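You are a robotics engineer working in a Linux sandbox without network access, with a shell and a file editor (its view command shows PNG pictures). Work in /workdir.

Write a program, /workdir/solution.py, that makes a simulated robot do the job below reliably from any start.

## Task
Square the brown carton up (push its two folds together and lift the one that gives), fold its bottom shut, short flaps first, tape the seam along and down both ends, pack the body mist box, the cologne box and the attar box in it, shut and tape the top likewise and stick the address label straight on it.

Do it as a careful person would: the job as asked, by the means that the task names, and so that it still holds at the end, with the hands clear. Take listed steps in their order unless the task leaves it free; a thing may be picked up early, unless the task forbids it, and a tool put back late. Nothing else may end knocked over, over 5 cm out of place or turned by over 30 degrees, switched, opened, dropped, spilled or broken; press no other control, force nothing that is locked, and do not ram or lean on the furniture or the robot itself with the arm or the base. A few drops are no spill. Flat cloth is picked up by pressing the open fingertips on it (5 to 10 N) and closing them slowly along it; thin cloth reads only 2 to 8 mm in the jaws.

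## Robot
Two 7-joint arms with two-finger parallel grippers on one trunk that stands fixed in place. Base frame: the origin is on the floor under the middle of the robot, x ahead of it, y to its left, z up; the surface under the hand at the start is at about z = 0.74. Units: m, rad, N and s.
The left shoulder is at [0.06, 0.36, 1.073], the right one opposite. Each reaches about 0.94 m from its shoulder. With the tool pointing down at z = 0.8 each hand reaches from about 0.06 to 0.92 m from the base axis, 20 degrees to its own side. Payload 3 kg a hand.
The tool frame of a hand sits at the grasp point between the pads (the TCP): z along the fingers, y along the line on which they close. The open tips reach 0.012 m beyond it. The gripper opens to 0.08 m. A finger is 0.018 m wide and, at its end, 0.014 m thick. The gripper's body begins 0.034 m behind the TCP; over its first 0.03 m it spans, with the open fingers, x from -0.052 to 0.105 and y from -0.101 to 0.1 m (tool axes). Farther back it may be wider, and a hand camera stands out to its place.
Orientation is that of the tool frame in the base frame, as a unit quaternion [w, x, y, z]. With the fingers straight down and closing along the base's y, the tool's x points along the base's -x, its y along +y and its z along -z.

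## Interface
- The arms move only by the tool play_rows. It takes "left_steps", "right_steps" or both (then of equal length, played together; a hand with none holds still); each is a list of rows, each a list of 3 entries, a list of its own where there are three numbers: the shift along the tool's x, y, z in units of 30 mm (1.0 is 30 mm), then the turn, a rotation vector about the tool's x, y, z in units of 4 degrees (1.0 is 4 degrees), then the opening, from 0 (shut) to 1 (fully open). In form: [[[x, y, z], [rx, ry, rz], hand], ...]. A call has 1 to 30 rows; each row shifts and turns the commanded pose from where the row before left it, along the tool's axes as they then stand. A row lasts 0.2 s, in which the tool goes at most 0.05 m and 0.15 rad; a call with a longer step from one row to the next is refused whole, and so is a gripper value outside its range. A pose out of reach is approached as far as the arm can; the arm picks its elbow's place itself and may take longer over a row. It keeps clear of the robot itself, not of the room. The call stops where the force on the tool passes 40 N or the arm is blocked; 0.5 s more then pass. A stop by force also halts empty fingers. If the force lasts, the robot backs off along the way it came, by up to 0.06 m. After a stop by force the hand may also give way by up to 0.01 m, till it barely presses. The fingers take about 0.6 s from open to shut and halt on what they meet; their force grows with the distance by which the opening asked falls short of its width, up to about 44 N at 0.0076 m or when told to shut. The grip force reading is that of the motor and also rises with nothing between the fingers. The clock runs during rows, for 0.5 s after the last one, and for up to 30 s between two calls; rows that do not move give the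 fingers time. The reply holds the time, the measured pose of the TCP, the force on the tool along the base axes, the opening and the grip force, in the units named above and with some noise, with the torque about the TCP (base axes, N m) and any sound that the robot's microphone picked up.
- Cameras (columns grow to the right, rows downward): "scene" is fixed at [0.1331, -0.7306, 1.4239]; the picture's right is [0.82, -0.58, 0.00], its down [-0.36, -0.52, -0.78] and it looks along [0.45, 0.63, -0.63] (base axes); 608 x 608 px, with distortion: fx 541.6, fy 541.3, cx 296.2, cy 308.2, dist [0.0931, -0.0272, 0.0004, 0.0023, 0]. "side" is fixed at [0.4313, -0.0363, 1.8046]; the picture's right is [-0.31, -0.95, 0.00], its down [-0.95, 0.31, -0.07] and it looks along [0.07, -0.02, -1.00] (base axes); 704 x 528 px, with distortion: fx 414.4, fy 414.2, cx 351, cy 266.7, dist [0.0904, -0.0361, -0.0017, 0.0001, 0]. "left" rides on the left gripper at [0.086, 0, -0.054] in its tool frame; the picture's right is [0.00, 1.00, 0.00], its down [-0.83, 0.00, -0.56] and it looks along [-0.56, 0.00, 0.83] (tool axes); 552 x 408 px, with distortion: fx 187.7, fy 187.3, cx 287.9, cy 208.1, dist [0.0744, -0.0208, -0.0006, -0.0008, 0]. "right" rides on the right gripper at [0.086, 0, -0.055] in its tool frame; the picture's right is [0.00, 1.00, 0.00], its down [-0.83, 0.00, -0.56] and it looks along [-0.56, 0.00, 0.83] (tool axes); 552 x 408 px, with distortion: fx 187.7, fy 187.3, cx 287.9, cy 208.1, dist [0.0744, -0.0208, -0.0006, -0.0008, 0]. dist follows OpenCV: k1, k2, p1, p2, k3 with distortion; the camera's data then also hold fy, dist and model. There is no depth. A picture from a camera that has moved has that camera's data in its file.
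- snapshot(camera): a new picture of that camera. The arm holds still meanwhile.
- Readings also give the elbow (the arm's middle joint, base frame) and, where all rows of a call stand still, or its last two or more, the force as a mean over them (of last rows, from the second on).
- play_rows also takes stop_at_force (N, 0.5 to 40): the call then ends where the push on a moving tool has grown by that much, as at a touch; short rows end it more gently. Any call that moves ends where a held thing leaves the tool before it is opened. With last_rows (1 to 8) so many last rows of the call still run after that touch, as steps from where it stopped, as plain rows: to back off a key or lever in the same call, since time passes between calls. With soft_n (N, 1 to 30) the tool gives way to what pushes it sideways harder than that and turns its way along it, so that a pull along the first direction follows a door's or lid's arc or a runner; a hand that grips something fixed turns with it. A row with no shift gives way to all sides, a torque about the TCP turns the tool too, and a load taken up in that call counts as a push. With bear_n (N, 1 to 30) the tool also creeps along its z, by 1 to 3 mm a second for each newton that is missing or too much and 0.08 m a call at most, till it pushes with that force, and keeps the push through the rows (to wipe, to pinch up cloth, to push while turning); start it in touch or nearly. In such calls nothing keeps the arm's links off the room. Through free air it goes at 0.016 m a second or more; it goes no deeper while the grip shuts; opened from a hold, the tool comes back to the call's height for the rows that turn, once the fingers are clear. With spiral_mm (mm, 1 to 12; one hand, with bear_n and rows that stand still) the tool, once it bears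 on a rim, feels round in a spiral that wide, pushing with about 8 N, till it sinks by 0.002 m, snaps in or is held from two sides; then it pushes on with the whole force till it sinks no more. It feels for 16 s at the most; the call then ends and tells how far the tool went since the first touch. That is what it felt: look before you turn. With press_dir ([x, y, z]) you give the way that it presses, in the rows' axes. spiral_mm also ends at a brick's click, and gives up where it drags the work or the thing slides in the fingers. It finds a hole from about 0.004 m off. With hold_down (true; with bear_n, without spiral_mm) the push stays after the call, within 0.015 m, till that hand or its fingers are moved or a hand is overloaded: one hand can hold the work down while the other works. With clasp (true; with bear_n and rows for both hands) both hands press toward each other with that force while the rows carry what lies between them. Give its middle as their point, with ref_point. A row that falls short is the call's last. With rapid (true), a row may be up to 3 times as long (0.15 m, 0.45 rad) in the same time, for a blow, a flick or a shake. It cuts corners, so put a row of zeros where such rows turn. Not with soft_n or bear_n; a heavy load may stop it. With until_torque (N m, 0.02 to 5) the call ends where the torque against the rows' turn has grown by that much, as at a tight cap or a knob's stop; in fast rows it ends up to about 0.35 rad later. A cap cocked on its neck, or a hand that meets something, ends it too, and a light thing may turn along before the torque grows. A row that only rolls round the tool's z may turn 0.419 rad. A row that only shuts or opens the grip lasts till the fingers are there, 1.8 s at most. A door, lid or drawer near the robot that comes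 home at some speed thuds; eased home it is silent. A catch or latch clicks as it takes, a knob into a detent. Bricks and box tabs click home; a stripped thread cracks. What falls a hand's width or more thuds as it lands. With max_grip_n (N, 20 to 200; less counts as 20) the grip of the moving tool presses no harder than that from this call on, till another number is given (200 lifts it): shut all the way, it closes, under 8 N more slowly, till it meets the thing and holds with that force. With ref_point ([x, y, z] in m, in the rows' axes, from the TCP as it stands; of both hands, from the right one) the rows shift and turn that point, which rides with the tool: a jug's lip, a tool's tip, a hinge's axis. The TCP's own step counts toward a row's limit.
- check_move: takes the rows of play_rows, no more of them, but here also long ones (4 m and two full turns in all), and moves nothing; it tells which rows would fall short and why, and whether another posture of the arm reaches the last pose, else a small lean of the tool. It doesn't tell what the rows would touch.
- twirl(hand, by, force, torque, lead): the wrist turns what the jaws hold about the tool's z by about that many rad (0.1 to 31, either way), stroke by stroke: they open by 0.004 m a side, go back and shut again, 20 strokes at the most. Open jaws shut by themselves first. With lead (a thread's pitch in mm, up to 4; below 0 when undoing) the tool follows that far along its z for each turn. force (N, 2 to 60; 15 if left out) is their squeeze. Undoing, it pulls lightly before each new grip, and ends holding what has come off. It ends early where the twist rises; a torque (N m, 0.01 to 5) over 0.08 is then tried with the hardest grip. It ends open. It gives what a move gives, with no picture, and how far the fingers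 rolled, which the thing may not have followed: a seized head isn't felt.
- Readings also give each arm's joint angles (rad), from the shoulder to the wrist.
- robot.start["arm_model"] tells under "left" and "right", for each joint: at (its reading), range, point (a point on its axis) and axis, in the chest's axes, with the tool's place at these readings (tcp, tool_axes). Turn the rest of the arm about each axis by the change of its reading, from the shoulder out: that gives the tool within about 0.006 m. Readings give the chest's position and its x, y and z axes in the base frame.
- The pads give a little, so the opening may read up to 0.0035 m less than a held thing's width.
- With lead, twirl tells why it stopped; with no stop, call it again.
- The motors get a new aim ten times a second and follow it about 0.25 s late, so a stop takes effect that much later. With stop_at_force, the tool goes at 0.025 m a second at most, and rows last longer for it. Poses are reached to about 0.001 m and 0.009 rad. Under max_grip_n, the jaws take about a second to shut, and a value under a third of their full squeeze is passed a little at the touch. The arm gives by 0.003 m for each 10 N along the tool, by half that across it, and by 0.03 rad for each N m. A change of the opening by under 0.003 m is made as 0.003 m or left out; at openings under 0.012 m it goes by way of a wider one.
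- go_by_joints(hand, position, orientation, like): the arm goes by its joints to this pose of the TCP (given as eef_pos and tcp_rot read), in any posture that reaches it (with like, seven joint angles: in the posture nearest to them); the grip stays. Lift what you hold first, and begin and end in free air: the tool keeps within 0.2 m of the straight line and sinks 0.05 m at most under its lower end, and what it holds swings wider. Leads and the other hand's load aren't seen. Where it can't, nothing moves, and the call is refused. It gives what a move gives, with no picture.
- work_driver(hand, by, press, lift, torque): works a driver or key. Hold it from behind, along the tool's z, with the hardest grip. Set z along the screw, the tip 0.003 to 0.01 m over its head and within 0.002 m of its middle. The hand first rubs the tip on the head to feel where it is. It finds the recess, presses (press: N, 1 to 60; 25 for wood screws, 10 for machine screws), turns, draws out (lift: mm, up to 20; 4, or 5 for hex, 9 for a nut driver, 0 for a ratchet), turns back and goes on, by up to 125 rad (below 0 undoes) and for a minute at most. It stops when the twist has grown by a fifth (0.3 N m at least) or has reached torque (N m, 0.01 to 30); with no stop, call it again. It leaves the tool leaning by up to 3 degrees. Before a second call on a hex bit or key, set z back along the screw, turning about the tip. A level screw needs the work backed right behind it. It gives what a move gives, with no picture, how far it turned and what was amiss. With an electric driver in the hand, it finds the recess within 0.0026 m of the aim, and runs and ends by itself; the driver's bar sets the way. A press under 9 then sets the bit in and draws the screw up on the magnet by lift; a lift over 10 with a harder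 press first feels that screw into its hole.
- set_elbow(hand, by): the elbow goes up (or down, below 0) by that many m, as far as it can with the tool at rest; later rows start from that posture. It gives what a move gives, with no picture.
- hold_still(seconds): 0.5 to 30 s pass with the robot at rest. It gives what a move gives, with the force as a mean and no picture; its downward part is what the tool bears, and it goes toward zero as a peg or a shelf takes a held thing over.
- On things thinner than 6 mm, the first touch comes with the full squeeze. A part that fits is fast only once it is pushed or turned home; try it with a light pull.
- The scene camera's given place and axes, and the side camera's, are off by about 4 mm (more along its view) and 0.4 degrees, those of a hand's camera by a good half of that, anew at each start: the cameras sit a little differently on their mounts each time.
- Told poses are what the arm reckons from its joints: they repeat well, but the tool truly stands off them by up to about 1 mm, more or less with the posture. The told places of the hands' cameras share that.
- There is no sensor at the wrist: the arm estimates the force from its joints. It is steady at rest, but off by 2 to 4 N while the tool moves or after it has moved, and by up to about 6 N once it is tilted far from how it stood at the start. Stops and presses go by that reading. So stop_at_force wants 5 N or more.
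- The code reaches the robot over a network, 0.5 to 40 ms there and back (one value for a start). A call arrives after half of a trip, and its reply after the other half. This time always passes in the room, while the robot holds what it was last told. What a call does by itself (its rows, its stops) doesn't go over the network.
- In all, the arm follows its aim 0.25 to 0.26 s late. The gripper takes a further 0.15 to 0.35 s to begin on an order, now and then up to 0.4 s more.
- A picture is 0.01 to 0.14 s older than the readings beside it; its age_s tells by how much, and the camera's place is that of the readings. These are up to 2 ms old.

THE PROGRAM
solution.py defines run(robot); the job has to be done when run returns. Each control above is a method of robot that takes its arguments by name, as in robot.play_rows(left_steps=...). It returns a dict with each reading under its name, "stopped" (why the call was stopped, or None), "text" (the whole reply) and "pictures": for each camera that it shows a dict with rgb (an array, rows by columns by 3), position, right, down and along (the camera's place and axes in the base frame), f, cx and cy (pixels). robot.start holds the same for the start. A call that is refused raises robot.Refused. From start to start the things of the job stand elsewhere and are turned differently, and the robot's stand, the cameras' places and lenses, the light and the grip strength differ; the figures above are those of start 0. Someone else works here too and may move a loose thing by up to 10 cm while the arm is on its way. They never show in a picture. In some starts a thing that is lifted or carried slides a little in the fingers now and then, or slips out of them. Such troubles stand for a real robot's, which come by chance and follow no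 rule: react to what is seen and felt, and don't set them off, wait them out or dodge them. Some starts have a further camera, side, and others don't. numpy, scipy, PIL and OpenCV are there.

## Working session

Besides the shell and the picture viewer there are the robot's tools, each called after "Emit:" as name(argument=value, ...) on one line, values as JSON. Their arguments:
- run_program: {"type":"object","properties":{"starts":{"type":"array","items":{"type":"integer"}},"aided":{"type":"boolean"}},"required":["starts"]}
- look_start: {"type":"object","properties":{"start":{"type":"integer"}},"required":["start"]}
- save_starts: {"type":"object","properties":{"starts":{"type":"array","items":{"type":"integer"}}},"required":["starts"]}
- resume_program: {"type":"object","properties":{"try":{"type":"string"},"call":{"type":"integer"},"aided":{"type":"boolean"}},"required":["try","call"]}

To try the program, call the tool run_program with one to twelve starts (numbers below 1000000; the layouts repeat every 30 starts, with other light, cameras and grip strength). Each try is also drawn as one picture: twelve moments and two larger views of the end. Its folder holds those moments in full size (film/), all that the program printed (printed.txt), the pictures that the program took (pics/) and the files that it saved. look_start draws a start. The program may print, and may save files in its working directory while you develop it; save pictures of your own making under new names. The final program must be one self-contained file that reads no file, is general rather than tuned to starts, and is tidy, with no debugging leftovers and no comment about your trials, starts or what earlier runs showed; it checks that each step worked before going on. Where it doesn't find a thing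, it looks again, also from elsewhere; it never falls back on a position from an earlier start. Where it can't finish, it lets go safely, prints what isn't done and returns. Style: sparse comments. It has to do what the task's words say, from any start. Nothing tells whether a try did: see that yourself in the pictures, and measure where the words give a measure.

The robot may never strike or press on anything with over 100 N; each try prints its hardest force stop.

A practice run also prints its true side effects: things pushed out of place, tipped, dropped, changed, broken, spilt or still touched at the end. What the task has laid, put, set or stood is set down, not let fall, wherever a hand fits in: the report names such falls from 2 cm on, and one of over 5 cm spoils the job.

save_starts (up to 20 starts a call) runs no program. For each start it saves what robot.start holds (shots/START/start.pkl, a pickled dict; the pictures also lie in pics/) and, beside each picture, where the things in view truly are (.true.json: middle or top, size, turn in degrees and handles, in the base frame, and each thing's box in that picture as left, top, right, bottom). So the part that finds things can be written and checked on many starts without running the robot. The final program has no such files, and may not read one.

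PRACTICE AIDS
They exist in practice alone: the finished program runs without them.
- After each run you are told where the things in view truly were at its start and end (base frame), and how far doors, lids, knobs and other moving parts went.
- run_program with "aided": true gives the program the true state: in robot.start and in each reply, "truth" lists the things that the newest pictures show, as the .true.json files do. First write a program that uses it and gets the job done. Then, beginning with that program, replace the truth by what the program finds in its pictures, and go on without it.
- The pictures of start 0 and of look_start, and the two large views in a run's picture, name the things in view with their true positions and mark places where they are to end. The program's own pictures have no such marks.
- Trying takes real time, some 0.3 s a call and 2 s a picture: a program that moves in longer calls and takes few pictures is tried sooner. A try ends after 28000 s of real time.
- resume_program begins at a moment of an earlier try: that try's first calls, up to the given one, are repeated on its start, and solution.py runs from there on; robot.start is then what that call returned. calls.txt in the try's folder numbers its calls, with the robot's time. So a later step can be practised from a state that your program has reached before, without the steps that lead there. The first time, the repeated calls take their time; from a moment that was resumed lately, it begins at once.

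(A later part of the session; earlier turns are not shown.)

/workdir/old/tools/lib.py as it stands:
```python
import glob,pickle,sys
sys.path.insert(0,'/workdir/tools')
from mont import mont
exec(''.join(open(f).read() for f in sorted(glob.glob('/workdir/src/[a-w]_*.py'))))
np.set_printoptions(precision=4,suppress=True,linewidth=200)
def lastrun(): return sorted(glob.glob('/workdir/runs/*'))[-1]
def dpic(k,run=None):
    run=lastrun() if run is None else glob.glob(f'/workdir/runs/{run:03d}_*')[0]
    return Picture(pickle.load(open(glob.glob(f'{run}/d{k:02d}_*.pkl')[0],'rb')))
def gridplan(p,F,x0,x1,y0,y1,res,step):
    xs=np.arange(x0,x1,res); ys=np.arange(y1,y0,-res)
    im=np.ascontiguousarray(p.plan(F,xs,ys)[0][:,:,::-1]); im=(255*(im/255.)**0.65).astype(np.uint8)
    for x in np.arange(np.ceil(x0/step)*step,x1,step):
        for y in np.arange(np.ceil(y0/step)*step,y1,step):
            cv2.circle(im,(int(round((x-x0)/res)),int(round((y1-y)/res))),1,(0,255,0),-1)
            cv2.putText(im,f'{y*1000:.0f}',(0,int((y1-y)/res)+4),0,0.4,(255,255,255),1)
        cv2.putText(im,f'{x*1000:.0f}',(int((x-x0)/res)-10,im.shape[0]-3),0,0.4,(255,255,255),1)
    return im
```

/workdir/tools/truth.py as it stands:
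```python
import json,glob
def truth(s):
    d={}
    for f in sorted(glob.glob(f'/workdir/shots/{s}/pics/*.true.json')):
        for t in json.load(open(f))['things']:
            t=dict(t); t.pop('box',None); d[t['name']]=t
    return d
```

```bash
cd /workdir && cat src/e_poses.py src/i_keys.py src/h_scene.py
```

```text
# ---------------------------------------------------------------- the things, and how the hands meet them
# The standing carton's frame has x along the seam, toward where the tape ends, and lies at the height of its rim.
# A pair holds the left and the right hand's pose.

TABLE = 0.74
CARD, FLAP = 0.0035, 0.0705
INNER = vec(0.1, 0.07, 0)
OUTER = INNER + CARD
SIDES = -X, X, -Y, Y
UPENDED, UPRIGHT = TABLE + 0.168, TABLE + 0.1
SHUT = 0.0055
TIP = 0.012
FLAT = vec(0.1685, 0.122, 0)
BOX = vec(0.05, 0.026, 0.018)
LABEL = vec(0.038, 0.04, 0)
FEEDER = 0.075
HUB = vec(0.0356, 0.0093, 0.054)
ROLLER = vec(0.1363, -0.0485, 0.029)
GUN_GRIP = pose((-0.04, -0.0175, 0.029), down(0))
GUN_SHAPE = np.vstack([balls(np.linspace((-0.14, -0.0175, 0.029), (-0.03, -0.0175, 0.029), 6), 0.017),
                       balls([HUB + (0.03 * cos(a), 0.03 * sin(a), -0.025) for a in range(0, 360, 45)], 0.032),
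                       balls(np.linspace((0.02, -0.04, 0.029), (0.13, -0.04, 0.029), 4), 0.029)])
BOX_SHAPE = balls(grid([-0.032, 0, 0.032], [-0.008, 0.008], [0.018]), 0.021)
LABEL_GRIP = pose((0.032, -0.031, FEEDER), axes((-cos(38), 0, -sin(38)), -Y))


def rectangle(half, z):
    return vec((-1, -1, 0), (1, -1, 0), (1, 1, 0), (-1, 1, 0)) * half + Z * z


def hoops(*outlines):
    return balls(np.vstack([np.linspace(c, np.roll(c, -1, 0), 9).reshape(-1, 3) for c in outlines]), 0)


def carton_shape(rim):
    return hoops(*(rectangle(OUTER, z) for z in (TABLE - rim + 0.02, TABLE - rim + 0.07, FLAP)))


def on_flap(out, angle, along, off=0.0):
    """A point on the flap at the side `out`, folded in by that angle, `off` its inner face."""
    hinge = out * INNER + Z * CARD * abs(out[1])
    return hinge + (Z * cos(angle) - out * sin(angle)) * along + (out * cos(angle) + Z * sin(angle)) * off


def tips_at(point, out, tilt):
    """The hand leans toward `out` by tilt, with its camera on that side."""
    return pose(point, axes(-Z * cos(tilt) - out * sin(tilt), out * cos(tilt) - Z * sin(tilt))) @ shift(z=-TIP)


def corners_at(point, out, tilt):
    """The leading corners of both fingertips at a point."""
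    return tips_at(point, out, tilt) @ shift(0.009 if tilt <= 90 else -0.009)


def dragging(height):
    return vec(*(tips_at(out * 0.095 + Z * height, out, 4) for out in (-X, X)))


def at_folds(gap_width):
    return vec(corners_at(vec(-0.166 - gap_width, 0, 0.0035), -X, 8), corners_at(vec(0.165 + gap_width, 0, 0.0068), X, 16))


def lifting_fold(angle):
    return vec(at_folds(0)[0], corners_at(vec(0.03 + 0.135 * cos(angle), 0, 0.004 + 0.14 * sin(angle)), X, 20))


def between_folds(angle, tilts=(90, 90), gap_width=0.0):
    """The hands at the two folds of the carton, which is open by that angle, in the frame of the line between them."""
    half = math.hypot(0.1 + 0.07 * cos(angle), 0.07 * sin(angle)) + gap_width
    return vec(*(corners_at(out * half, out, tilt) for out, tilt in zip((-X, X), tilts)))


def pushing(inside, height, tilt=0):
    """The back of one finger of each open hand on a short flap, the other finger outside the wall."""
    hand = turn(X, -tilt) @ pose(Z * TIP, axes(-Z, -Y))
    return vec(*(pose(out * (INNER[0] - inside + 0.056) + (0, -0.03 * sin(tilt), height + 0.009 * sin(tilt))) @ hand
                 for out in (-X, X)))


def pinching(height):
    return vec(*(tips_at(vec(0.05, 0.072, 0) * s + Z * (0.044 + height), X * s, 15) for s in (-1, 1)))


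def on_edge(out, angle):
    return tips_at(on_flap(out, angle, FLAP, CARD), out, np.interp(angle, (-30, 0, 56, 90), (50, 45, 42, 27)) + 5 * out[1])


def splaying(axis, angle):
    tilt = np.interp(angle, (-100, -50, 16), (-10, 0, 30 if axis[1] else 10))
    return vec(*(tips_at(on_flap(out, angle, 0.058, -0.009 * abs(cos(angle + tilt))), out, tilt) for out in (-axis, axis)))


def raising(angle):
    return vec(*(corners_at(on_flap(out, angle, FLAP, CARD) - Z * 0.014, out, tilt) for out, tilt in ((-Y, 0), (Y, 22))))


def clasping(gap_width, tilt):
    """The open fingers astride two opposite upright edges, in the frame of the line between them."""
    return vec(*(corners_at(out * (0.1106 + gap_width) + Z * math.copysign(0.009, 90 - tilt), out, tilt) for out in (-X, X)))


def rolling(along, height, facing, slope, depth=0.0):
    """The hand with the gun, whose roller is pressed `depth` into a point of the seam's plane."""
    centre = vec(along, 0, SHUT + height) + vec(cos(facing), 0, sin(facing)) * (depth - 0.0155)
    return pose(centre, axes(Y, vec(cos(slope), 0, sin(slope)))) @ pose(-ROLLER) @ GUN_GRIP


def lifting(name, grip, squeeze):
    """The hand's way up with a thing. The gun would droop in weak fingers, so these first tip it up on its edge."""
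    roll = deg(math.acos(np.clip(squeeze / 30, 0.6, 1))) * (name == "tape gun")
    gun = grip @ inv(GUN_GRIP)
    yaw = np.clip(-15 - yaw_of(gun), -45, 0) * roll / 50
    return [above(gun @ turn(Z, yaw * part) @ turn(X, roll * part, -0.06 * Y) @ GUN_GRIP, z)
            for part, z in [(0.25, 0), (0.5, 0), (0.8, 0)] * (roll > 0) + [(1, 0.02)]]


def box_grip(offset=0.036, roll=0, pitch=0):
    return shift(offset, 0, 0.034) @ turn(X, roll) @ turn(Y, pitch) @ pose(r=axes(-Z, X))


def box_in(along, roll, pitch, floor):
    """A box lies across the carton with one end just over the floor: the hand does not fit in any deeper."""
    box = pose(r=Rotation.from_rotvec(np.radians([-pitch, roll, 0])).as_matrix() @ rot(Z, -90))
    corner = min(rectangle(BOX, 0), key=lambda c: apply(box, c)[2])
    low, hand = apply(box, corner), box @ box_grip()
    return shift(along + corner[1] - low[0], -0.028 - hand[1, 3], TABLE - UPRIGHT + floor - low[2]) @ hand


def labelling(height, back=0.0):
    return pose((0.031, -0.005, SHUT + height), axes((0, -cos(18), -sin(18)), X)) @ shift(z=-0.07 - back)


FOLD_LINE = shift(z=-0.0455) @ turn(Z, 38) @ turn(X, -90)
OVERBEND = 134
ON_SHORT_FLAPS = pose((0, -0.035, 0.0075), axes(-Z, -Y))
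OVER_NEAR_FLAP = shift(0, -0.04, 0.092) @ ON_SHORT_FLAPS
ON_SEAM = pose((0.03, 0, SHUT + 0.0023), axes(-Z, X - Y)) @ turn(Y, -15) @ shift(z=-TIP)
BESIDE_SEAM = tips_at(vec(0, -0.053, SHUT + 0.005), -Y, 36)
ON_LABEL = tips_at(vec(0, 0.013, SHUT + 0.004), -Y, 25)
LABEL_HELD = inv(pose(r=axes(-X, -Y))) @ turn(X, -8) @ turn(Y, -9) @ flat_pose(-0.033, 0.033, 0, -3.5)
LABEL_PLACE = flat_pose(0, 0.033, SHUT, 90)
BOX_PLACES = box_in(0.063, -18, 21, 0.008), box_in(-0.063, 18, 21, 0.008), box_in(0, 0, 25, 0.007)
# The roller's way: along the seam, height over the top, the direction in which it presses, the gun's slope.
UP_FIRST_END = [(-0.1035, height, 0, -70) for height in (-0.044, -0.026, -0.007)]
ONTO_SEAM = [(-0.0955, 0, -90, -72), (-0.08, 0, -90, -76), (-0.06, 0, -90, -80)]
ALONG_SEAM = [(along, 0, -90, slope) for along, slope in ((-0.025, -92), (0.01, -103), (0.045, -115), (0.075, -127), (0.099, -138))]
DOWN_SECOND_END = [(0.1035, height, -180, -142) for height in (-0.009, -0.026, -0.043)]
ROUND_FIRST_EDGE = [(*UP_FIRST_END[-1], 0.006), (-0.1035, 0, -30, -70, 0.007), (-0.1035, 0, -70, -70, 0.008),
                    (*ONTO_SEAM[0], 0.006)]
ROUND_SECOND_EDGE = [(0.102, 0, -90, -140, 0.003), (0.1035, 0, -135, -142, 0.006), (0.1035, 0, -180, -142, 0.008),
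                     (*DOWN_SECOND_END[0], 0.007)]
CUTTING = [(0.1035, -0.043, -180, slope) for slope in range(-136, -116, 3)]


# ---------------------------------------------------------------- what each stage asks of the arms
# A key holds, for one hand or both, a pose in the carton's frame and the shape of the hand with its load.

def pair_keys(opening, *pairs):
    return [{hand: (t, hand_shape(opening)) for hand, t in zip(HANDS, pair)} for pair in pairs]


def room_for(frame, keys):
    return np.vstack([moved(frame @ t, shape) for key in keys for t, shape in key.values()])


# The line between two opposite upright edges, about which the carton is turned over: before and after.
DIAGONAL = shift(z=-0.051) @ turn(Z, 31.75)
TURNED_DIAGONAL = shift(z=-0.041) @ turn(Z, -31.75) @ turn(X, 180)
WITH_GUN = np.vstack([hand_shape(0.02), moved(inv(GUN_GRIP), GUN_SHAPE)])
WITH_BOX = np.vstack([hand_shape(0.05), balls(grid(np.linspace(-0.06, 0.06, 5), [0], [0.012]), 0.035)])
FLAT_SHAPE = hoops(rectangle(FLAT, 0.005), rectangle(FLAT * 0.6, 0.005))
RISING_SHAPE = hoops(*(rectangle(FLAT, z) for z in (0.005, 0.04, FEEDER)))
OVERBENT_SHAPE = hoops(*(apply(turn(Z, 38), vec((-0.075, 0, z), (0.073, -0.145, z), (0.075, 0, z), (-0.073, 0.145, z)))
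                         for z in (-0.15, -0.093, FLAP)))
SPLAYED_SHAPE = np.vstack([carton_shape(UPRIGHT), hoops(*(rectangle(OUTER + out * FLAP, 0) for out in (X, Y)))])
DRAGGING = pair_keys(0.07, dragging(0.005), dragging(0.1))
SQUEEZING = pair_keys(0.05, at_folds(0.014), above(at_folds(0.014), 0.1), lifting_fold(25))
ERECTING = pair_keys(0.05, FOLD_LINE @ between_folds(OVERBEND), FOLD_LINE @ between_folds(60, gap_width=0.02))
CARRYING = pair_keys(0.06, pinching(0))
FOLDING = pair_keys(0.08, pushing(-0.02, 0.045), pushing(0.024, -0.024))
SHUTTING = pair_keys(0.08, (ON_SHORT_FLAPS, on_edge(Y, -10)), (ON_SHORT_FLAPS, on_edge(Y, 56)),
                     (OVER_NEAR_FLAP, on_edge(Y, 56)), (on_edge(-Y, -15), on_edge(Y, 56)),
                     (on_edge(-Y, 28), on_edge(Y, 88))) + [
    {L: (left, hand_shape(0.08)), R: (rolling(*point), WITH_GUN)}
    for left, point in ((ON_SEAM, (*UP_FIRST_END[0][:3], -65, -0.02)), (ON_SEAM, UP_FIRST_END[0]), (ON_SEAM, ONTO_SEAM[-1]),
                        (BESIDE_SEAM, DOWN_SECOND_END[-1]), (BESIDE_SEAM, (*CUTTING[2], -0.03)))]
LIFTING = pair_keys(0.036, *(DIAGONAL @ clasping(width, 76) for width in (0, 0.025)))
LOWERING = pair_keys(0.036, *(TURNED_DIAGONAL @ clasping(width, 104) for width in (0, 0.025)))
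PACKING = pair_keys(0.04, *(splaying(axis, angle) for axis in (X, Y) for angle in (16, -90)), pushing(-0.08, 0.02, 20),
                    pushing(0.024, -0.02, 20), raising(-65), raising(15)) + [{L: (t, hand_shape(0.06))} for t in BOX_PLACES] + CARRYING
LABELLING = pair_keys(0.03, (ON_LABEL, labelling(0)), (ON_LABEL, labelling(0, 0.04)))
AT_BOX = [{L: (shift(z=-back), hand_shape(0.07))} for back in (0, 0.06, 0.12, 0.25)]
# For each stage: the height of the rim, the yaws to choose from, the keys, and the carton's shape.
STAGES = {"erect": (UPENDED, range(-144, -111, 8), ERECTING + FOLDING + CARRYING, OVERBENT_SHAPE),
          "bottom": (UPENDED, range(-200, -111, 8), SHUTTING + LIFTING + CARRYING, carton_shape(UPENDED)),
          "turned": (UPRIGHT, range(-84, -51, 8), LOWERING + CARRYING, carton_shape(UPRIGHT)),
          "pack": (UPRIGHT, range(-152, -95, 8), PACKING, SPLAYED_SHAPE),
          "top": (UPRIGHT, range(-200, -111, 8), SHUTTING + LABELLING + CARRYING, carton_shape(UPRIGHT))}
SPLAYED = -50, -50, -40, -40
PACKING_GRIPS = vec(*(turn(Z, yaw) @ box_grip() for yaw in (0, 180)))
PARKING_GRIPS = vec(*(turn(Z, yaw) @ box_grip(offset, roll, pitch)
                      for pitch, offset, roll, yaw in grid((0, -25, 25), (0, 0.03, -0.03), (0, 15, -15), (0, 180))))


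# ---------------------------------------------------------------- the scene

class Scene:
    """Where the things are, as the hand cameras last saw them."""

    def __init__(self, arms):
        self.arms = arms
        self.places, self.mounts = {}, {}
        self.near, self.left, self.top = XS[0], YS[-1], None
        self.carton, self.skew, self.flaps = None, 0.0, np.zeros(4)

    def shoot(self, *hands):
        pictures = []
        for hand in hands:
            data = self.arms.robot.snapshot(camera=hand)["pictures"][hand]
            picture = Picture(data, self.arms.measured(hand), self.arms.width(hand))
            if len(self.mounts.setdefault(hand, [])) < 3 and self.arms.width(hand) > 0.0795:
                self.mounts[hand] += mount_errors(picture)
            pictures.append(picture.correct(np.median(self.mounts[hand] or [0 * X], 0)))
        return pictures

    def see_table(self, pictures):
        bare = ndimage.binary_opening(plan_view(pictures, "table", 0) > 0.4, iterations=2)
        parts, count = ndimage.label(bare)
        if not count:
            raise Failed("the table was not found")
        bare = parts == np.bincount(parts[bare]).argmax()
        self.near = np.percentile(XS[bare.argmax(0)[bare.any(0)]], 30)
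        self.left = np.percentile(YS[::-1][bare[:, ::-1].argmax(1)[bare.any(1)]], 60)
        self.top = cv2.fillConvexPoly(np.uint8(bare), cv2.convexHull(cv2.findNonZero(np.uint8(bare))), 1) > 0

    def see(self, name, pictures, within=9.0):
        """Searches for a thing within that distance of where it was, and measures it. True if it is there."""
        patches, yaws, colour, faces = LOOKS[name]
        allowed = (XS[:, None] > self.near) & (YS < self.left) & (self.top | (name in ("label", "leaflet")))
        if name in self.places:
            allowed &= near_to(self.places[name], within)
        if name in BOXES and "tape gun" in self.places:
            allowed &= ~near_to(self.places["tape gun"] @ shift(-0.04), 0.12)
        guess, score = spot(pictures, patches, yaws, allowed)
        if score < (0.25 if name in BOXES else 0.6):
            return False

        def measure(shape, turns):
            return max((fit([(p, colour, lying(shape)) for p in pictures], guess + Z * by, (0.01, 0.01, 10)) for by in turns),
                       key=lambda result: result[1])

        (x, y, yaw), quality = measure(faces, (0, -45, 45, 90) if name in BOXES else (0,))
        place = flat_pose(x, y, TABLE, yaw)
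        if name in BOXES and quality < 0.7:
            (x, y, yaw), on_side = measure(cuboid(BOX[[0, 2, 1]] * (1, 1, 0), 0, 2 * BOX[1]), (0, -45, 45, 90))
            if on_side > max(0.6, quality + 0.2):
                place, quality = flat_pose(x, y, TABLE + 2 * (BOX[1] - BOX[2]), yaw), on_side
        if quality < 0.35:
            return False
        self.places[name] = place
        if name == "label":
            self.places["feeder"] = place
        return True

    def still_there(self, name, hand):
        place, (_, _, colour, faces) = self.places[name], LOOKS[name]
        (x, y, yaw), quality = fit([(p, colour, lying(faces)) for p in self.shoot(hand)], (*place[:2, 3], yaw_of(place)), (0.01, 0.01, 10))
        return quality > 0.3 and alike(place, flat_pose(x, y, place[2, 3], yaw), 0.008, 6)

    def between_hands(self, flat):
        """Whether each hand, low over its fold, sees card where the flat carton's end should be."""
        ends = [apply(flat, grid(end * vec(0.1, 0.125, 0.15), np.linspace(-0.108, 0.108, 5), [0.01])) for end in (-1, 1)]
        sights = [picture.shows("card", points) for picture, points in zip(self.shoot(*HANDS), ends)]
        return all(has.sum() > 0.85 * clear.sum() for has, clear in sights)

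    def survey(self, names, hands=HANDS):
        """Looks over the table from one place after another until all these things are found."""
        pictures, missing = [], list(names)
        for k, (x, *sides) in enumerate(((0.42, 0.2, -0.36), (0.56, 0.36, -0.56), (0.62, 0.1, -0.25), (0.4, 0, -0.65))):
            ahead = max(0.1, self.near + 0.3 - x)
            self.arms.reach(**{h: viewing((x, y, 1.2), (x + ahead, 0.85 * y, TABLE), X)
                               for h, y in zip(HANDS, sides) if h in hands}, grip=0.08)
            pictures += self.shoot(*hands)
            if not self.places:
                self.see_table(pictures)
            if k:
                missing = [name for name in missing if not self.see(name, pictures)]
                if not set(missing) - {"leaflet"}:
                    return
        raise Failed("not found: " + ", ".join(missing))

    def see_carton(self, pictures):
        rim = self.carton[2, 3]
        sightings = [(p, "card", standing(rim)) for p in pictures]
        yaw = yaw_of(self.carton)
        found = spot(pictures, plain_patches("card", OUTER, 0, rim - TABLE), yaw + np.arange(-40, 41, 8), near_to(self.carton, 0.15))
        tries = [fit(sightings, [*guess, self.skew, *self.flaps], (0.008, 0.008, 4, 4, 12, 12, 12, 12))
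                 for guess in ((*self.carton[:2, 3], yaw), found[0])]
        (x, y, yaw, skew, *flaps), quality = max(tries, key=lambda result: result[1])
        if quality > 0.5:
            self.carton, self.skew, self.flaps = flat_pose(x, y, rim, yaw), skew, vec(*flaps)
        return quality > 0.5

    def measure_carton(self, hands=HANDS):
        """Looks at the standing carton from its sides, and notes what else has moved."""
        pictures = []
        for ahead, aside, height in (0.08, 0.27, 0.4), (0.2, 0.2, 0.4), (0.1, 0.3, 0.5):
            middle = vec(*self.carton[:2, 3], TABLE + 0.06)
            eyes = {h: vec(np.clip(middle[0] + ahead, 0.45, 0.68), middle[1] + SIDE[h] * (aside + 0.05 * (len(hands) == 1)), TABLE + height) for h in hands}
            self.arms.reach(**{h: viewing(eye, middle + Z * 0.08, middle - eye + Z * height) for h, eye in eyes.items()}, grip=0.08)
            pictures += self.shoot(*hands)
            if len(pictures) > 1 and self.see_carton(pictures):
                return pictures
        raise Failed("the carton does not stand as it should")

    def is_taped(self):
        """Looks from both ends whether the seam and the end walls' middles are more orange than the card beside them."""
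        views = {}
        for hand, out in zip(HANDS, (-X, X)):
            frames = vec(*(self.carton @ turn(Z, yaw, out * 0.1) @ tips_at(out * 0.13 + Z * height, out, tilt)
                           for height, tilt, yaw in grid((0.035, 0.07), (10, -10), (0, 30, -30))))
            scores = self.rate(frames, [{hand: (pose(), hand_shape(0.08))}], blocks=self.blocks())
            views[hand] = frames[np.minimum(scores, 0.7).argmax()]
        self.arms.reach(**views, grip=0.08)
        line = [(along, 0, SHUT) for along in np.linspace(-0.09, 0.09, 10)]
        line += [(end * OUTER[0], 0, z) for end in (-1, 1) for z in (-0.008, -0.026)]
        points = apply(self.carton, vec(*line)[:, None] + np.outer((-0.04, -0.008, 0, 0.008, 0.04), Y))
        warmth = vec(*(p.warmth(points) for p in self.shoot(*HANDS)))
        contrast = np.median(warmth[..., 1:4], -1) - warmth[..., ::4].mean(-1)
        # The tape may glare in one of the two views.
        return min(*contrast[:, :10].max(0), *contrast[0, 10:12], *contrast[1, 12:]) > 0.1

    def is_packed(self, name):
        inside = apply(self.carton, grid(np.linspace(-0.09, 0.09, 19), np.linspace(-0.06, 0.06, 13), [TABLE - UPRIGHT + 0.04]))
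        for aside in 0, -0.06:
            self.arms.reach(self.carton @ viewing((aside, aside - 0.04, 0.27), (0, 0, 0), Y), grip=0.08)
            if share(self.shoot(L), BOXES[name], inside).mean() > 0.05:
                return True
        return False

    def see_label(self, frame):
        """Looks down on the carton. How the label lies in the frame where it is expected, or None if it is not there."""
        self.arms.reach(self.carton @ viewing((0, -0.08, 0.26), (0, 0.03, 0), Y), grip=0.08, level=TABLE + 0.3)
        picture, = self.shoot(L)
        if share([picture], "white", apply(frame, grid(*np.outer(LABEL, np.linspace(-0.8, 0.8, 7))))).mean() < 0.4:
            return None
        outline = rectangle(LABEL, 0)[None]
        (x, y, yaw), quality = fit([(picture, "white", lambda x, y, yaw: apply(frame @ flat_pose(x, y, 0, yaw), outline))],
                                   (0, 0, 0), (0.01, 0.01, 10))
        return flat_pose(x, y, 0, yaw) if quality > 0.45 else pose()

    def blocks(self, *without):
        return [(place @ middle, half) for name, place in self.places.items() if name not in without
                for middle, half in BULK.get(name, [])] + ARM_BASES

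    def around(self, name):
        return self.blocks(name) + ([] if self.carton is None else carton_blocks(self.carton, self.flaps))

    def rate(self, frames, keys, body=None, blocks=None):
        """How well the keys, given in each of the frames, are reached clear of the things and the other arm. 1 is ample."""
        frames = np.reshape(frames, (-1, 4, 4))
        blocks = self.blocks("flat carton", *BOXES) if blocks is None else blocks
        shape = np.vstack([room_for(pose(), keys)] + ([] if body is None else [body]))
        scores = np.minimum(1, [clearance(moved(frame, shape), blocks) / 0.015 for frame in frames])
        for key in keys:
            hopeful, links = scores > -1, []
            if not hopeful.any():
                break
            for hand, (t, _) in key.items():
                joints, margins = self.arms.chains[hand].postures(frames[hopeful] @ t)
                scores[hopeful] = np.minimum(scores[hopeful], margins / 0.25)
                links.append(self.arms.chains[hand].links(joints))
            if len(links) == 2:
                apart = np.linalg.norm(links[0][:, :, None] - links[1][:, None], axis=3)
                apart[:, :4, :4] = 1
                scores[hopeful] = np.minimum(scores[hopeful], (apart.min((1, 2)) - GIRTH) / 0.025)
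        return np.maximum(scores, -1)

    def way(self, start, goal, body):
        """A way along the table, bowed toward the robot as far as it takes to pass the things."""
        blocks = self.blocks("flat carton", *BOXES)
        ways = [[shift(-bow * sin(180 * f)) @ blend(start, goal, f) for f in np.linspace(0, 1, 13)] for bow in (0, 0.025, 0.05, 0.08)]
        return max(ways, key=lambda way: min(0.012, clearance(moved(way[1:-1], body), blocks)))

    def stands(self, rim, yaws):
        """Places where the carton could stand on the table."""
        places = grid((0.008, 0.025, 0.045, 0.07, 0.1, 0.13), np.arange(-0.29, min(0.26, self.left - 0.13), 0.03), yaws)
        return vec(*(flat_pose(self.near + 0.1 * abs(cos(yaw)) + 0.07 * abs(sin(yaw)) + x, y, rim, yaw) for x, y, yaw in places))

    def parking(self, name, grip, room, later):
        """A spot of bare table outside the room, where the box can be put with that grip and later be taken from."""
        blocks = self.around(name)
        room = room[room[:, 2] - room[:, 3] < TABLE + 0.06]
        on_table = ndimage.binary_erosion(self.top & (XS[:, None] > self.near) & (YS < self.left), iterations=13)
        frames = vec(*(flat_pose(XS[i], YS[j], TABLE, yaw) for i, j in 6 * np.argwhere(on_table[::6, ::6])
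                       if XS[i] < 0.93 and YS[j] > 0 for yaw in range(0, 360, 45)))
        frames = frames[self.arms.chains[L].postures(above(frames @ grip, 0.2))[1] > 0.1]
        scores = vec(*(min(clearance(room, [(t @ shift(z=BOX[2]), BOX)]), clearance(moved(t, BOX_SHAPE), blocks)) for t in frames))
        best = np.argsort(-scores)[:max(100, np.sum(scores > 0.025))]
        frames, scores = frames[best], (scores[best] - 0.01) / 0.025
        again = np.max([self.rate(frames @ g, AT_BOX, blocks=self.blocks(name, "flat carton") + later) for g in PACKING_GRIPS], 0)
        scores = np.min([scores, again, self.rate(frames @ grip, AT_BOX, blocks=blocks)], 0)
        return frames[np.argmax(np.interp(scores, (-1, 0.5, 0.9), (-6, 0, 0.2)) + frames[:, 1, 3] + 0.3 * frames[:, 0, 3])]


def near_to(place, radius):
    return np.hypot(XS[:, None] - place[0, 3], YS - place[1, 3]) < radius


def choose(frames, scores, start):
    """The best of the frames, the nearer to start the better."""
    return frames[np.argmax(scores - [d + 0.1 * a for d, a in (gap(start, frame) for frame in frames)])]


def carton_blocks(carton, flaps):
    spread = FLAP * np.sin(np.radians(np.maximum(0, np.negative(flaps)))).reshape(2, 2).max(1)
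    return [(carton @ shift(z=-0.1), OUTER + Z * 0.1), (carton @ shift(z=FLAP / 2), OUTER + (*spread, FLAP / 2))]
```

```bash
cd /workdir && cat tools/dry.py && cat ds.sh mk.sh l.sh && cat src/dev.py
```

```text
# kinematic dry run of the whole job: python3 tools/dry.py [-v] layouts...
import re,sys; sys.path.insert(0,'/workdir/tools'); exec(open('/workdir/tools/lib.py').read())
def _grid(xs,ys,zs): return np.array(np.meshgrid(xs,ys,zs)).reshape(3,-1).T
def _sph(p,r): p=np.atleast_2d(p); return np.column_stack([p,np.full(len(p),r)])
_HAND={'body':np.vstack([_sph(_grid([-.01,.01],np.linspace(-.09,.09,19),[-.044]),.01),_sph(_grid([-.004,.004],np.linspace(-.081,.081,11),[-.06,-.075,-.09]),.02)]),
 'rear':_sph(_grid([-.03,-.046],[-.016,0,.016],[-.051,-.063,-.076]),.006),
 'cam':np.vstack([_sph((.096,0,-.068),.02)]),
 'neck':np.vstack([_sph(np.linspace((0,0,-.14),(0,0,-.215),5),.047),_sph([(-.042,.042,-.128),(-.042,-.042,-.128)],.026)])}
_GUN=np.vstack([_sph(np.linspace((-.14,-.0175,.029),(-.03,-.0175,.029),8),.015),
  _sph(np.array([(.0365+.045*math.cos(t),.0075+.045*math.sin(t),z) for t in np.linspace(0,6.28,20) for z in (.01,.029,.048)]),.01),
  _sph(np.array([(x,-.0505,z) for x in (.1363,.12,.1,.08,.06,.04,0.02) for z in (.01,.029,.048)]),.01),_sph([(.13,-.026,z) for z in (.002,.029,.056)],.002)])
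def fwd(c,q):
    turns=Rotation.from_rotvec(c.axes*(q-c.at)[:,None]).as_matrix(); r,p=np.eye(3),np.zeros(3); P,D=np.empty((7,3)),np.empty((7,3))
    for i in range(7):
        P[i],D[i]=r@c.points[i]+p,r@c.axes[i]; r=r@turns[i]; p=P[i]-r@c.points[i]
    return pose(p,r)@c.tool,P,D
def follow(c,goal,q,steps=40):
    q=np.array(q,float)
    for k in range(steps):
        t,P,D=fwd(c,q); e=np.append(goal[:3,3]-t[:3,3],t[:3,:3]@turn_between(t,goal))
        if np.linalg.norm(e)<3e-4: return q
        J=np.vstack([np.cross(D,t[:3,3]-P).T,D.T]); st=J.T@np.linalg.solve(J@J.T+1e-5*np.eye(6),e)
        stuck=((q<=c.low)&(st<0))|((q>=c.high)&(st>0))
        if stuck.any(): J=J*~stuck; st=J.T@np.linalg.solve(J@J.T+1e-5*np.eye(6),e)
        q=np.clip(q+st/max(1,np.abs(st).max()/0.3),c.low,c.high)
class Dry:
    class Refused(Exception): pass
    def __init__(s,n):
        st=pickle.load(open(f'/workdir/shots/{n}/start.pkl','rb')); s.st=st
        s.ch={h:Chain(st['arm_model'][h],vec(*st['chest position'])) for h in (L,R)}
        s.q={h:np.array(st[h+'_joint angles']) for h in (L,R)}; s.w={h:st[h+'_grip_width'] for h in (L,R)}
        s.T={h:pose(st[h+'_eef_pos'],Rotation.from_quat(np.roll(st[h+'_tcp_rot'],-1)).as_matrix()) for h in (L,R)}
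        s.n=0; s.clock=0; s.worst={}; s.job=None; s.pics=0; s.jumps=0
        s.start=dict(st); s.start.update(s.reply())
    def tag(s):
        f=sys._getframe(); out=[]
        while f:
            o=f.f_locals.get('self')
            if isinstance(o,(Job,Roller,Scene)) and f.f_code.co_name not in('attempt',): out.append(f.f_code.co_name+(':'+str(f.f_lineno-J0) if isinstance(o,Job) and not any(':' in x for x in out) else ''))
            f=f.f_back
        return f'{s.step}.'+'<'.join(out[:2])
    def boxes(s):
        sc=s.job.scene; out={'pole':[(shift(-0.168,0,1.3),vec(.03,.03,.6))],'table':[(shift(sc.near+.8,0,.64),vec(.8,1,.1))]}
        for n,p in sc.places.items():
            if n in BULK and not(n=='tape gun' and R in s.job.loads): out[n.split()[0]]=[(p@m,h) for m,h in BULK[n]]
        if sc.carton is not None and s.step!=4:
            K=sc.carton; b=[]
            for o,a in zip(SIDES,sc.flaps):
                F=K@pose(on_flap(o,0,0),axes(Z,o)); w=0.17-abs(o@INNER)
                b+=[(F@shift(0.002,0,-0.085),vec(.002,w,.085))]
                if not s.flaps_move: b+=[(F@turn(Y,-a)@shift(0.002,0,0.035),vec(.002,w,.035))]
            out['K']=b
        return out
    def parts(s,h):
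        t,p,ax=fwd(s.ch[h],s.q[h]); T=s.T[h]; mv=lambda S,T=T: np.column_stack([apply(T,S[:,:3]),S[:,3]])
        out={k:mv(v) for k,v in _HAND.items()}; y=s.w[h]/2+.007
        out['finger']=mv(_sph(_grid([-.002,.002],[-y,y],[.005,-.005,-.015,-.025]),.007))
        e=p[4]+ax[4]*np.dot(p[3]-p[4],ax[4])
        out['wrist']=np.vstack([_sph([p[5],p[5]+.07*ax[5]],.055)])
        out['fore']=np.vstack([_sph(np.linspace(e,p[5],8),.06),_sph([p[3]+.05*ax[3],p[3]-.05*ax[3]],.065)])
        out['base']=np.vstack([_sph(np.linspace(p[1],p[2],6),.065),_sph([p[1]+.06*ax[1],p[1]-.06*ax[1]],.065),_sph(np.linspace(p[1],p[1]-.33*Z,7),.07)])
        if h==R and R in s.job.loads: out['GUN']=mv(_GUN,T@inv(GUN_GRIP))
        return out
    def check(s,w,moving,boxes):
        P={h:s.parts(h) for h in (L,R)}
        def note(k,d):
            if d<w.get(k,9): w[k]=d
        l=[s.ch[h].links(s.q[h][None])[0] for h in HANDS]; D=cdist(*l); D[:4,:4]=1; note('ARMS',D.min()-GIRTH)
        for h in moving:
            m=np.minimum(s.q[h]-s.ch[h].low,s.ch[h].high-s.q[h]); note(f'{h[0]}.q{m.argmin()+1}',m.min()/5)
            names=np.concatenate([[k]*len(S) for k,S in P[h].items() if k!='base']); A=np.vstack([S for k,S in P[h].items() if k!='base'])
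            for b,bl in boxes.items():
                for F,half in bl:
                    q=np.abs(apply(inv(F),A[:,:3]))-half; d=np.linalg.norm(np.maximum(q,0),axis=1)+np.minimum(q.max(1),0)-A[:,3]
                    if b in s.touch: d[names=='finger']=1
                    if b in s.touch and b in('table','K'): d[names=='GUN']=1
                    note(f'{h[0]}.{names[d.argmin()]}-{b}',d.min()+0.004)
            o=P[L if h==R else R]; n2=np.concatenate([[k]*len(S) for k,S in o.items()]); B=np.vstack(list(o.values()))
            d=cdist(A[:,:3],B[:,:3])-A[:,3:]-B[:,3]; i,j=np.unravel_index(d.argmin(),d.shape); note(f'{h[0]}.{names[i]}~{n2[j]}',d[i,j])
            B=P[h]['base']; d=(cdist(A[:,:3],B[:,:3])-A[:,3:]-B[:,3]).min(1); d[names=='fore']=1; note(f'{h[0]}.{names[d.argmin()]}-own',d.min())
    def reply(s,stopped=None):
        r={'clock':round(s.clock,1),'stopped':stopped,'text':'','pictures':{}}
        for h in (L,R):
            r.update({h+'_eef_pos':s.T[h][:3,3].round(5).tolist(),h+'_tcp_rot':np.roll(Rotation.from_matrix(s.T[h][:3,:3]).as_quat(),1).tolist(),h+'_wrist_force':[0,0,0],h+'_finger_force':20,h+'_grip_width':s.w[h],h+'_joint angles':s.q[h].tolist()})
        return r
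    def play_rows(s,**kw):
        hs=[h for h in (L,R) if h+'_steps' in kw]; w={}; n=len(kw[hs[0]+'_steps']); acc=0; tag=s.tag()
        s.flaps_move=any(k in tag for k in('fold_','splay:','hold'))and 'measure' not in tag
        s.touch={'table','K','flat'} if not any(k in tag for k in('measure','hover','survey')) else set()
        if 'take' in tag or 'put' in tag: s.touch|={'tape','body','cologne','attar'}
        if 'stick' in tag: s.touch|={'feeder'}
        boxes=s.boxes()
        if tag.split('.')[1].startswith('settle'): boxes.pop('K')
        for i in range(n):
            for h in hs:
                r=kw[h+'_steps'][i]; T=s.T[h]@pose(np.array(r[0])*0.03,Rotation.from_rotvec(np.radians(np.array(r[1])*4)).as_matrix()); s.w[h]=r[2]*0.08
                g=gap(T,s.T[h]); acc+=g[0]+g[1]*0.2
                if g[0]>0.05 or g[1]>0.15: w['TOOLONG']=-1
                q=follow(s.ch[h],T,s.q[h]); s.T[h]=T
                if q is None: w[h[0]+'.REACH']=-1
                else: s.q[h]=q
            if os.environ.get('TR') and re.search(os.environ['TR'],tag) and (i%int(os.environ.get('EV',4))==0 or i==n-1): print(tag,i,*[f'{h[0]} {s.T[h][:3,3].round(2)} {s.q[h].round(2)}'+(f' easy {s.ch[h].postures(s.T[h])[0][0].round(1)}' if os.environ.get('EZ') else '') for h in hs if h[0] in os.environ.get('H','lr')])
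            if acc>0.02 or i==n-1: s.check(w,hs,boxes); acc=0
        s.clock+=0.2*n+0.5; s.n+=1
        for k,d in w.items():
            if d<0.008: s.worst.setdefault(tag,{})[k]=min(d,s.worst.get(tag,{}).get(k,9))
        return s.reply()
    def go_by_joints(s,hand,position,orientation,like):
        q=follow(s.ch[hand],s.T[hand],like)
        if q is None: raise s.Refused()
        d=gap(fwd(s.ch[hand],(q+s.q[hand])/2)[0],s.T[hand])[0]
        if d>0.025: s.worst.setdefault(s.tag(),{})[hand[0]+'.JUMP']=-d
        s.q[hand]=q; s.n+=1; s.jumps+=1; s.clock+=1.7; return s.reply()
    def hold_still(s,seconds): s.clock+=seconds; s.n+=1; return s.reply()
from scipy.spatial.distance import cdist
J0=sum(len(open(f).read().split('\n'))-1 for f in sorted(glob.glob('/workdir/src/[a-i]_*.py')))
exec(open('/workdir/tools/stubs.py').read())
LAY=pickle.load(open('/workdir/tmp/layouts.pkl','rb'))
fmt=lambda K:f'({K[0,3]:.2f},{K[1,3]:.2f},{wrap(yaw_of(K)+130)-130:.0f})'
def dry(n,upto=99):
    global LAYOUT
    LAYOUT=LAY[n]; d=Dry(n); job=Job(d); d.job=job; t=time.time(); out=[]
    for d.step,(name,step) in enumerate(job.steps()[:upto]):
        try: step()
        except Failed as e: out.append(f'  FAILED {name} {e}'); break
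    out.insert(0,f'== {n} near {job.scene.near:.2f} t={d.clock:.0f} calls={d.n} pics={d.pics} jumps={d.jumps} cpu={time.time()-t:.0f} '+' '.join(k[0]+fmt(v)+f'{job.scene.rate(v,*STAGES[k][2:])[0]:.1f}' for k,v in job.stands.items()))
    for tag,w in [(t,{k:v for k,v in w.items() if v<0.002 or not re.search('rear~|l.body-K|q4',k)}) for t,w in d.worst.items()]:
        if w: out.append('  '+tag+' '+' '.join(f'{k}={v*5:.2f}' if '.q' in k else k if v==-1 else f'{k}={v*1000:.0f}' for k,v in sorted(w.items(),key=lambda e:e[1])[:3]))
    return '\n'.join(out)
if __name__=='__main__':
    import multiprocessing as mp
    a=[int(x) for x in sys.argv[1:]] or sorted(LAY); up=int(os.environ.get('UPTO',99))
    with mp.Pool(2) as p:
        for r in p.starmap(dry,[(n,up) for n in a],1): print(r)
#!/bin/bash
awk '/^==/{h=$2; next} {print h, $0}' /workdir/tmp/dry.txt | grep -vE " l.body-K=2$| ..q4=0.0.$" | cut -c1-120
#!/bin/bash
# mk.sh "py settings" [rundir step] : dev build; prints the call number to resume from
cd /workdir; cat src/[a-w]_*.py src/dev.py > solution.py; echo "$1" >> solution.py
if [ -n "$2" ]; then python3 - <<F
import zlib,base64,pickle,glob
d=glob.glob('runs/$2*')[0]; b=open(f'{d}/state{$3:02d}.z','rb').read(); print(d,'call',pickle.loads(zlib.decompress(b))['n']); open('solution.py','a').write(f'_RESUME={base64.b64encode(b)!r}\n')
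F
fi
python3 -m py_compile solution.py
#!/bin/bash
# l.sh [regex] [run prefix] : log lines (default: steps, vision, troubles)
cd /workdir; r=${2:-$(ls runs | tail -1 | cut -c1-3)}
for d in runs/$r*; do echo "--- $d"; grep -E "${1:-^[=@!]}" $d/log.txt | sed -E 's/([LR])\[[^]]*\] F/\1/g; s/ w0\.0[78][0-9]*//g; s/ w0\.0/ w/g; s/ t=[0-9.]*//' | cut -c1-${W:-190}; done


# ---- DEV
import time as _time, pickle as _pickle, sys as _sys, traceback as _tb, zlib as _z, base64 as _b64
np.set_printoptions(precision=4, suppress=True, linewidth=200)
_LOG = open("log.txt", "w"); _REC = open("rec.pkl", "wb"); _T0 = _time.time()
_RESUME = None; _UPTO = 99; _STRICT = False; _FAILS = 4; _PEEK = ()
def log(*a):
    print(*a, file=_LOG); _LOG.flush()
def _where(n=2):
    f = _sys._getframe(); out = []
    while f:
        if isinstance(f.f_locals.get('self'), (Job, Roller, Scene)) and f.f_code.co_name not in ('attempt', 'shoot') and f.f_code.co_name[0] not in '_<': out.append(f.f_code.co_name)
        f = f.f_back
    return '.'.join(out[:n])
class Spy:
    def __init__(s, robot):
        s._r = robot; s.start = robot.start; s.Refused = robot.Refused; s.n = s.fails = 0; s.truth = {}; s.fresh = set(); s.seen = {}; s.k = 0; s.last = robot.start; s.take(robot.start); s.brief(); s.tag = ''
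    def take(s, r):
        if r.get("truth"):
            s.fresh = set()
            for t in r["truth"]:
                n = t["name"].replace("brown carton ", ""); s.truth[n] = t; s.fresh.add(n)
    def __getattr__(s, name):
        f = getattr(s._r, name)
        def g(**kw):
            s.n += 1
            try: r = f(**kw)
            except s.Refused as e:
                log(f"!#{s.n} {name} REFUSED {e}"); raise
            s.take(r)
            if "clock" in r:
                s.last = r; w = _where()
                _pickle.dump((name, kw, {**{k: v for k, v in r.items() if k != "pictures"}, 'call': s.n, 'where': w}), _REC); _REC.flush()
                extra = [l[:140] for l in r["text"].split("\n") if not l.startswith(("left_", "right_", "chest", "clock", "left joints", "right joints", "stops so far"))]
                hs = [h for h in (L, R) if h + "_steps" in kw or kw.get("hand") == h] or [L, R]
                bad = any(not e.startswith('heard') or 'thud' in e for e in extra)
                log(f"{'!' * bad}#{s.n} {w}{'/J' * (name == 'go_by_joints')} t={r['clock']}", *[f"{h[0].upper()}{r[h+'_eef_pos']} F{np.round(r[h+'_wrist_force']).astype(int).tolist()} w{r[h+'_grip_width']}".replace(", ", ",") for h in hs], *extra, s.brief())
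            return r
        return g
    def brief(s):
        out = []
        for n in sorted(s.fresh, key=lambda n: n.split()[1:2] + [n]):
            t = s.truth[n]
            if "now" in t: k, x, v = "".join(w[0] for w in n.split()[:2]), vec(t['now'] / 2.5), f"{t['now']:.0f}"
            else:
                c = t.get('centre', t.get('top')); k = n.replace("brown ", "").replace("red tape ", "").replace("address ", "")[:6]
                x = vec(*np.array(c) / 0.0015, t.get('yaw', 0) / 1.5, t.get('tilt', 0) / 1.5); v = f"{np.round(np.array(c) * 1000).astype(int).tolist()}y{t.get('yaw'):.0f}t{t.get('tilt')}".replace(" ", "")
            if k in ("bw", "lw", "inside"):
                if k == "inside" or "right wall" in s.fresh: continue
                a = t['now'] if k == 'lw' else 180 - t['now']; k, x, v = "rw", vec(a / 2.5), f"{a:.0f}"
            if n in ("label feeder", "carton leaflet"): k = n[-6:]
            if k not in s.seen: s.seen[k] = x
            if np.abs(s.seen[k] - x).max() > 1: out.append(f"{k}={v}"); s.seen[k] = x
        return "| " + " ".join(out) if out else ""
    def snapshot(s, camera, tag=None):
        r = s.__getattr__("snapshot")(camera=camera); p = dict(r["pictures"][camera]); s.k += 1; tag = tag or _where()
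        name = f"d{s.k:03d}_{tag}_{camera}"
        cv2.imwrite(name + ".png", p.pop("rgb")[:, :, ::-1]); p["truth"] = dict(s.truth); p["fresh"] = set(s.fresh); p["call"] = s.n
        if camera in HANDS: p['tool'] = s.job.arms.measured(camera); p['opening'] = s.job.arms.width(camera); sc = s.job.scene; p['belief'] = (sc.carton, sc.skew, sc.flaps.copy(), dict(sc.places))
        _pickle.dump(p, open(name + ".pkl", "wb")); log("pic", s.k, tag, camera, s.brief())
        return r
def _true(T, n):
    k = {'flat carton': 'brown carton', 'tape gun': 'red tape gun', 'label': 'address label', 'leaflet': 'carton leaflet'}.get(n, n)
    if k not in T: return None
    F = flat_pose(*T[k]['centre'], T[k]['yaw'] + 90 * ('box' in n))
    return F @ shift(0.07) if n == 'flat carton' else F
def _fmt(K): return f'({K[0,3]:.3f},{K[1,3]:.3f},{yaw_of(K):.0f})'
def _err(K, T): return '' if T is None else f' err {(K[0,3]-T[0,3])*1000:.0f},{(K[1,3]-T[1,3])*1000:.0f},{wrap(yaw_of(K)-yaw_of(T),180):.1f}'
_see, _see_carton, _fit, _spot = Scene.see, Scene.see_carton, fit, spot; _Q = []
def fit(*a):
    r = _fit(*a); _Q.append(f'{r[1]:.2f}'); return r
def spot(*a):
    r = _spot(*a); _Q.append(f's{r[1]:.2f}'); return r
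def _see2(self, name, *a, **k):
    _Q.clear(); r = _see(self, name, *a, **k)
    log('@see', name, *_Q, _fmt(self.places[name]) + _err(self.places[name], _true(self.arms.robot.truth, name)) if r else 'NOT SEEN'); return r
def _see_carton2(self, *a, **k):
    _Q.clear(); r = _see_carton(self, *a, **k); t = self.arms.robot.truth.get('brown carton')
    log('@carton', self.arms.robot.k, *_Q, _fmt(self.carton) + _err(self.carton, t and flat_pose(*t['centre'], t['yaw']) @ shift(-0.07 * sin(self.arms.robot.truth['right wall']['now'] - 90), math.copysign(0.0717, t['centre'][2] - 0.83))) + f' skew {self.skew:.0f} {self.flaps.round().astype(int).tolist()}' if r else 'NOT SEEN'); return r
Scene.see, Scene.see_carton = _see2, _see_carton2
def _watch(n):
    f = getattr(Scene, n)
    def g(self, *a):
        _Q.clear(); r = f(self, *a); log('@' + n, self.arms.robot.k, *[x for x in a if isinstance(x, str)], *_Q[-2:], _fmt(r) if np.ndim(r) else r); return r
    setattr(Scene, n, g)
for _n in 'still_there', 'between_hands', 'is_taped', 'is_packed', 'see_label': _watch(_n)
_let_go = Job.let_go
def _let_go2(self):
    e = _sys.exc_info()[1]
    log('!FAILED', str(e)[:70], *[f.name for f in _tb.extract_tb(e.__traceback__) if f.name not in ('attempt', 'need', 'play', 'check', 'move')]); self.arms.robot.snapshot('scene', 'fail')
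    self.arms.robot.fails += 1
    if _STRICT or self.arms.robot.fails > _FAILS: raise KeyError(e)
    _let_go(self)
Job.let_go = _let_go2
def run(robot):
    spy = Spy(robot); first = 0
    if _RESUME:
        st = _pickle.loads(_z.decompress(_b64.b64decode(_RESUME))); spy.start = st['start']; first = st['k']; spy.n = st['n']; spy.truth = st['truth']; spy.seen = st['seen']
    job = spy.job = Job(spy)
    if _RESUME:
        job.__dict__.update(st['job']); job.scene.__dict__.update(st['scene']); job.arms.__dict__.update(st['arms'])
    strip = lambda r: {k: v for k, v in r.items() if k not in ('pictures', 'truth')}
    for k, (name, step) in list(enumerate(job.steps()))[first:_UPTO]:
        job.arms.last = strip(job.arms.last); but = lambda o, *n: {a: b for a, b in o.__dict__.items() if a not in n}
        open(f'state{k:02d}.z', 'wb').write(_z.compress(_pickle.dumps(dict(k=k, n=spy.n, start=strip(spy.start), truth=spy.truth, seen=spy.seen, job=but(job, 'arms', 'scene'), scene=but(job.scene, 'arms'), arms=but(job.arms, 'robot', 'chains')))))
        log(f'== {k} {name} call {spy.n} real {_time.time() - _T0:.0f}', *([s[0] + _fmt(v) for s, v in job.stands.items()] if k == 1 else []))
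        try: job.attempt(step)
        except (Failed, KeyError, robot.Refused) as e:
            print('Stopped at', k, name, str(e)[:100]); log('!STOP', k, repr(e)[:100]); return
        except Exception:
            log('!CRASH', _tb.format_exc()); raise
        if k in _PEEK: spy.snapshot('scene', f'after{k}')
    job.arms.rest(*HANDS); log('== done real', round(_time.time() - _T0))
```

```bash
cd /workdir && cp -r src bak/src_053 && cat tools/stubs.py && (time OMP_NUM_THREADS=1 UPTO=2 python3 tools/dry.py 17 27)
```

```text
def need(c,t): pass
def _shoot(self,*hands): self.arms.robot.pics+=len(hands); return [None]*len(hands)
def _table(self,p): b=np.uint8(LAYOUT['bare']); self.near,self.left,self.top=LAYOUT['near'],LAYOUT['left'],cv2.fillConvexPoly(b,cv2.convexHull(cv2.findNonZero(b)),1)>0
def _see(self,name,pictures,within=9):
    if name not in self.places: self.places[name]=LAYOUT['places'][name]
    if name=='label': self.places['feeder']=self.places[name]
    return True
Scene.shoot,Scene.see_table,Scene.see=_shoot,_table,_see
Scene.see_carton=lambda self,p: True
def _press(self,starts,towards,force,give,reach=0.012,first=0.0):
    d=first+force*give; self.move(**starts,speed=0.05); self.move(**{h:pose(towards[h]*d)@starts[h] for h in starts},speed=0.015,rest=4); return {h:d for h in starts}
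Arms.press=_press
Job.check_load=lambda *a: None
def _hold(self,start,force): self.arms.move(above(start,-0.003),speed=0.02,rest=12)
Job.hold=_hold
def _rpress(self,p,force):
    self.point=p; self.arms.move(right=self.hand(p,force),speed=0.03,spin=0.25,rest=2); self.arms.heard='rip'+'snap'*(p==CUTTING[2]); return force
Roller.press=_rpress
Scene.still_there=lambda self,n,*h: True
_share=share; share=lambda *a: np.ones(3)
def _taped(self,_f=Scene.is_taped):
    try: _f(self)
    except AttributeError: return True
Scene.is_taped=_taped
def _label(self,frame,_f=Scene.see_label):
    try: _f(self,frame)
    except AttributeError: pass
    self.nl=getattr(self,'nl',0)+1; return None if self.nl==1 else pose()
Scene.see_label=_label
def _grip(self,hands,opening,force=200,_g=Arms.grip):
    w=sys._getframe(1).f_locals.get('widths'); _g(self,hands,w[1]-0.005 if w else opening,force)
Arms.grip=_grip
Job.attempt=lambda self,step: step()

Scene.between_hands=lambda self,f: True
== 17 near 0.23 t=156 calls=82 pics=11 jumps=8 cpu=34 b(0.45,0.04,-152)0.6 e(0.45,0.04,-144)1.0 p(0.48,0.07,-152)1.0 t(0.47,0.10,-168)0.9 t(0.44,0.07,-84)1.0
  1.lay_out:331<squeeze l.cam-feeder=8
  1.lay_out:333<squeeze l.body-feeder=0 r.q6=0.03 l.cam-feeder=6
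  1.hover:236<look_at_flat r.REACH r.wrist~neck=-15 l.neck~wrist=-15
  1.squeeze:341<erect r.REACH r.q6=0.00
== 27 near 0.27 t=147 calls=76 pics=11 jumps=4 cpu=31 b(0.49,-0.08,-152)0.8 e(0.44,-0.05,-112)1.0 p(0.49,0.10,-144)1.0 t(0.47,0.13,-176)0.8 t(0.48,0.10,-84)1.0
  1.erect:369 l.q2=0.00
  1.withdraw:377<erect l.REACH l.q2=0.00
  1.withdraw:378<erect l.REACH l.JUMP=-349 l.q2=0.00
real	0m36.375s
user	1m6.480s
sys	0m0.310s
```

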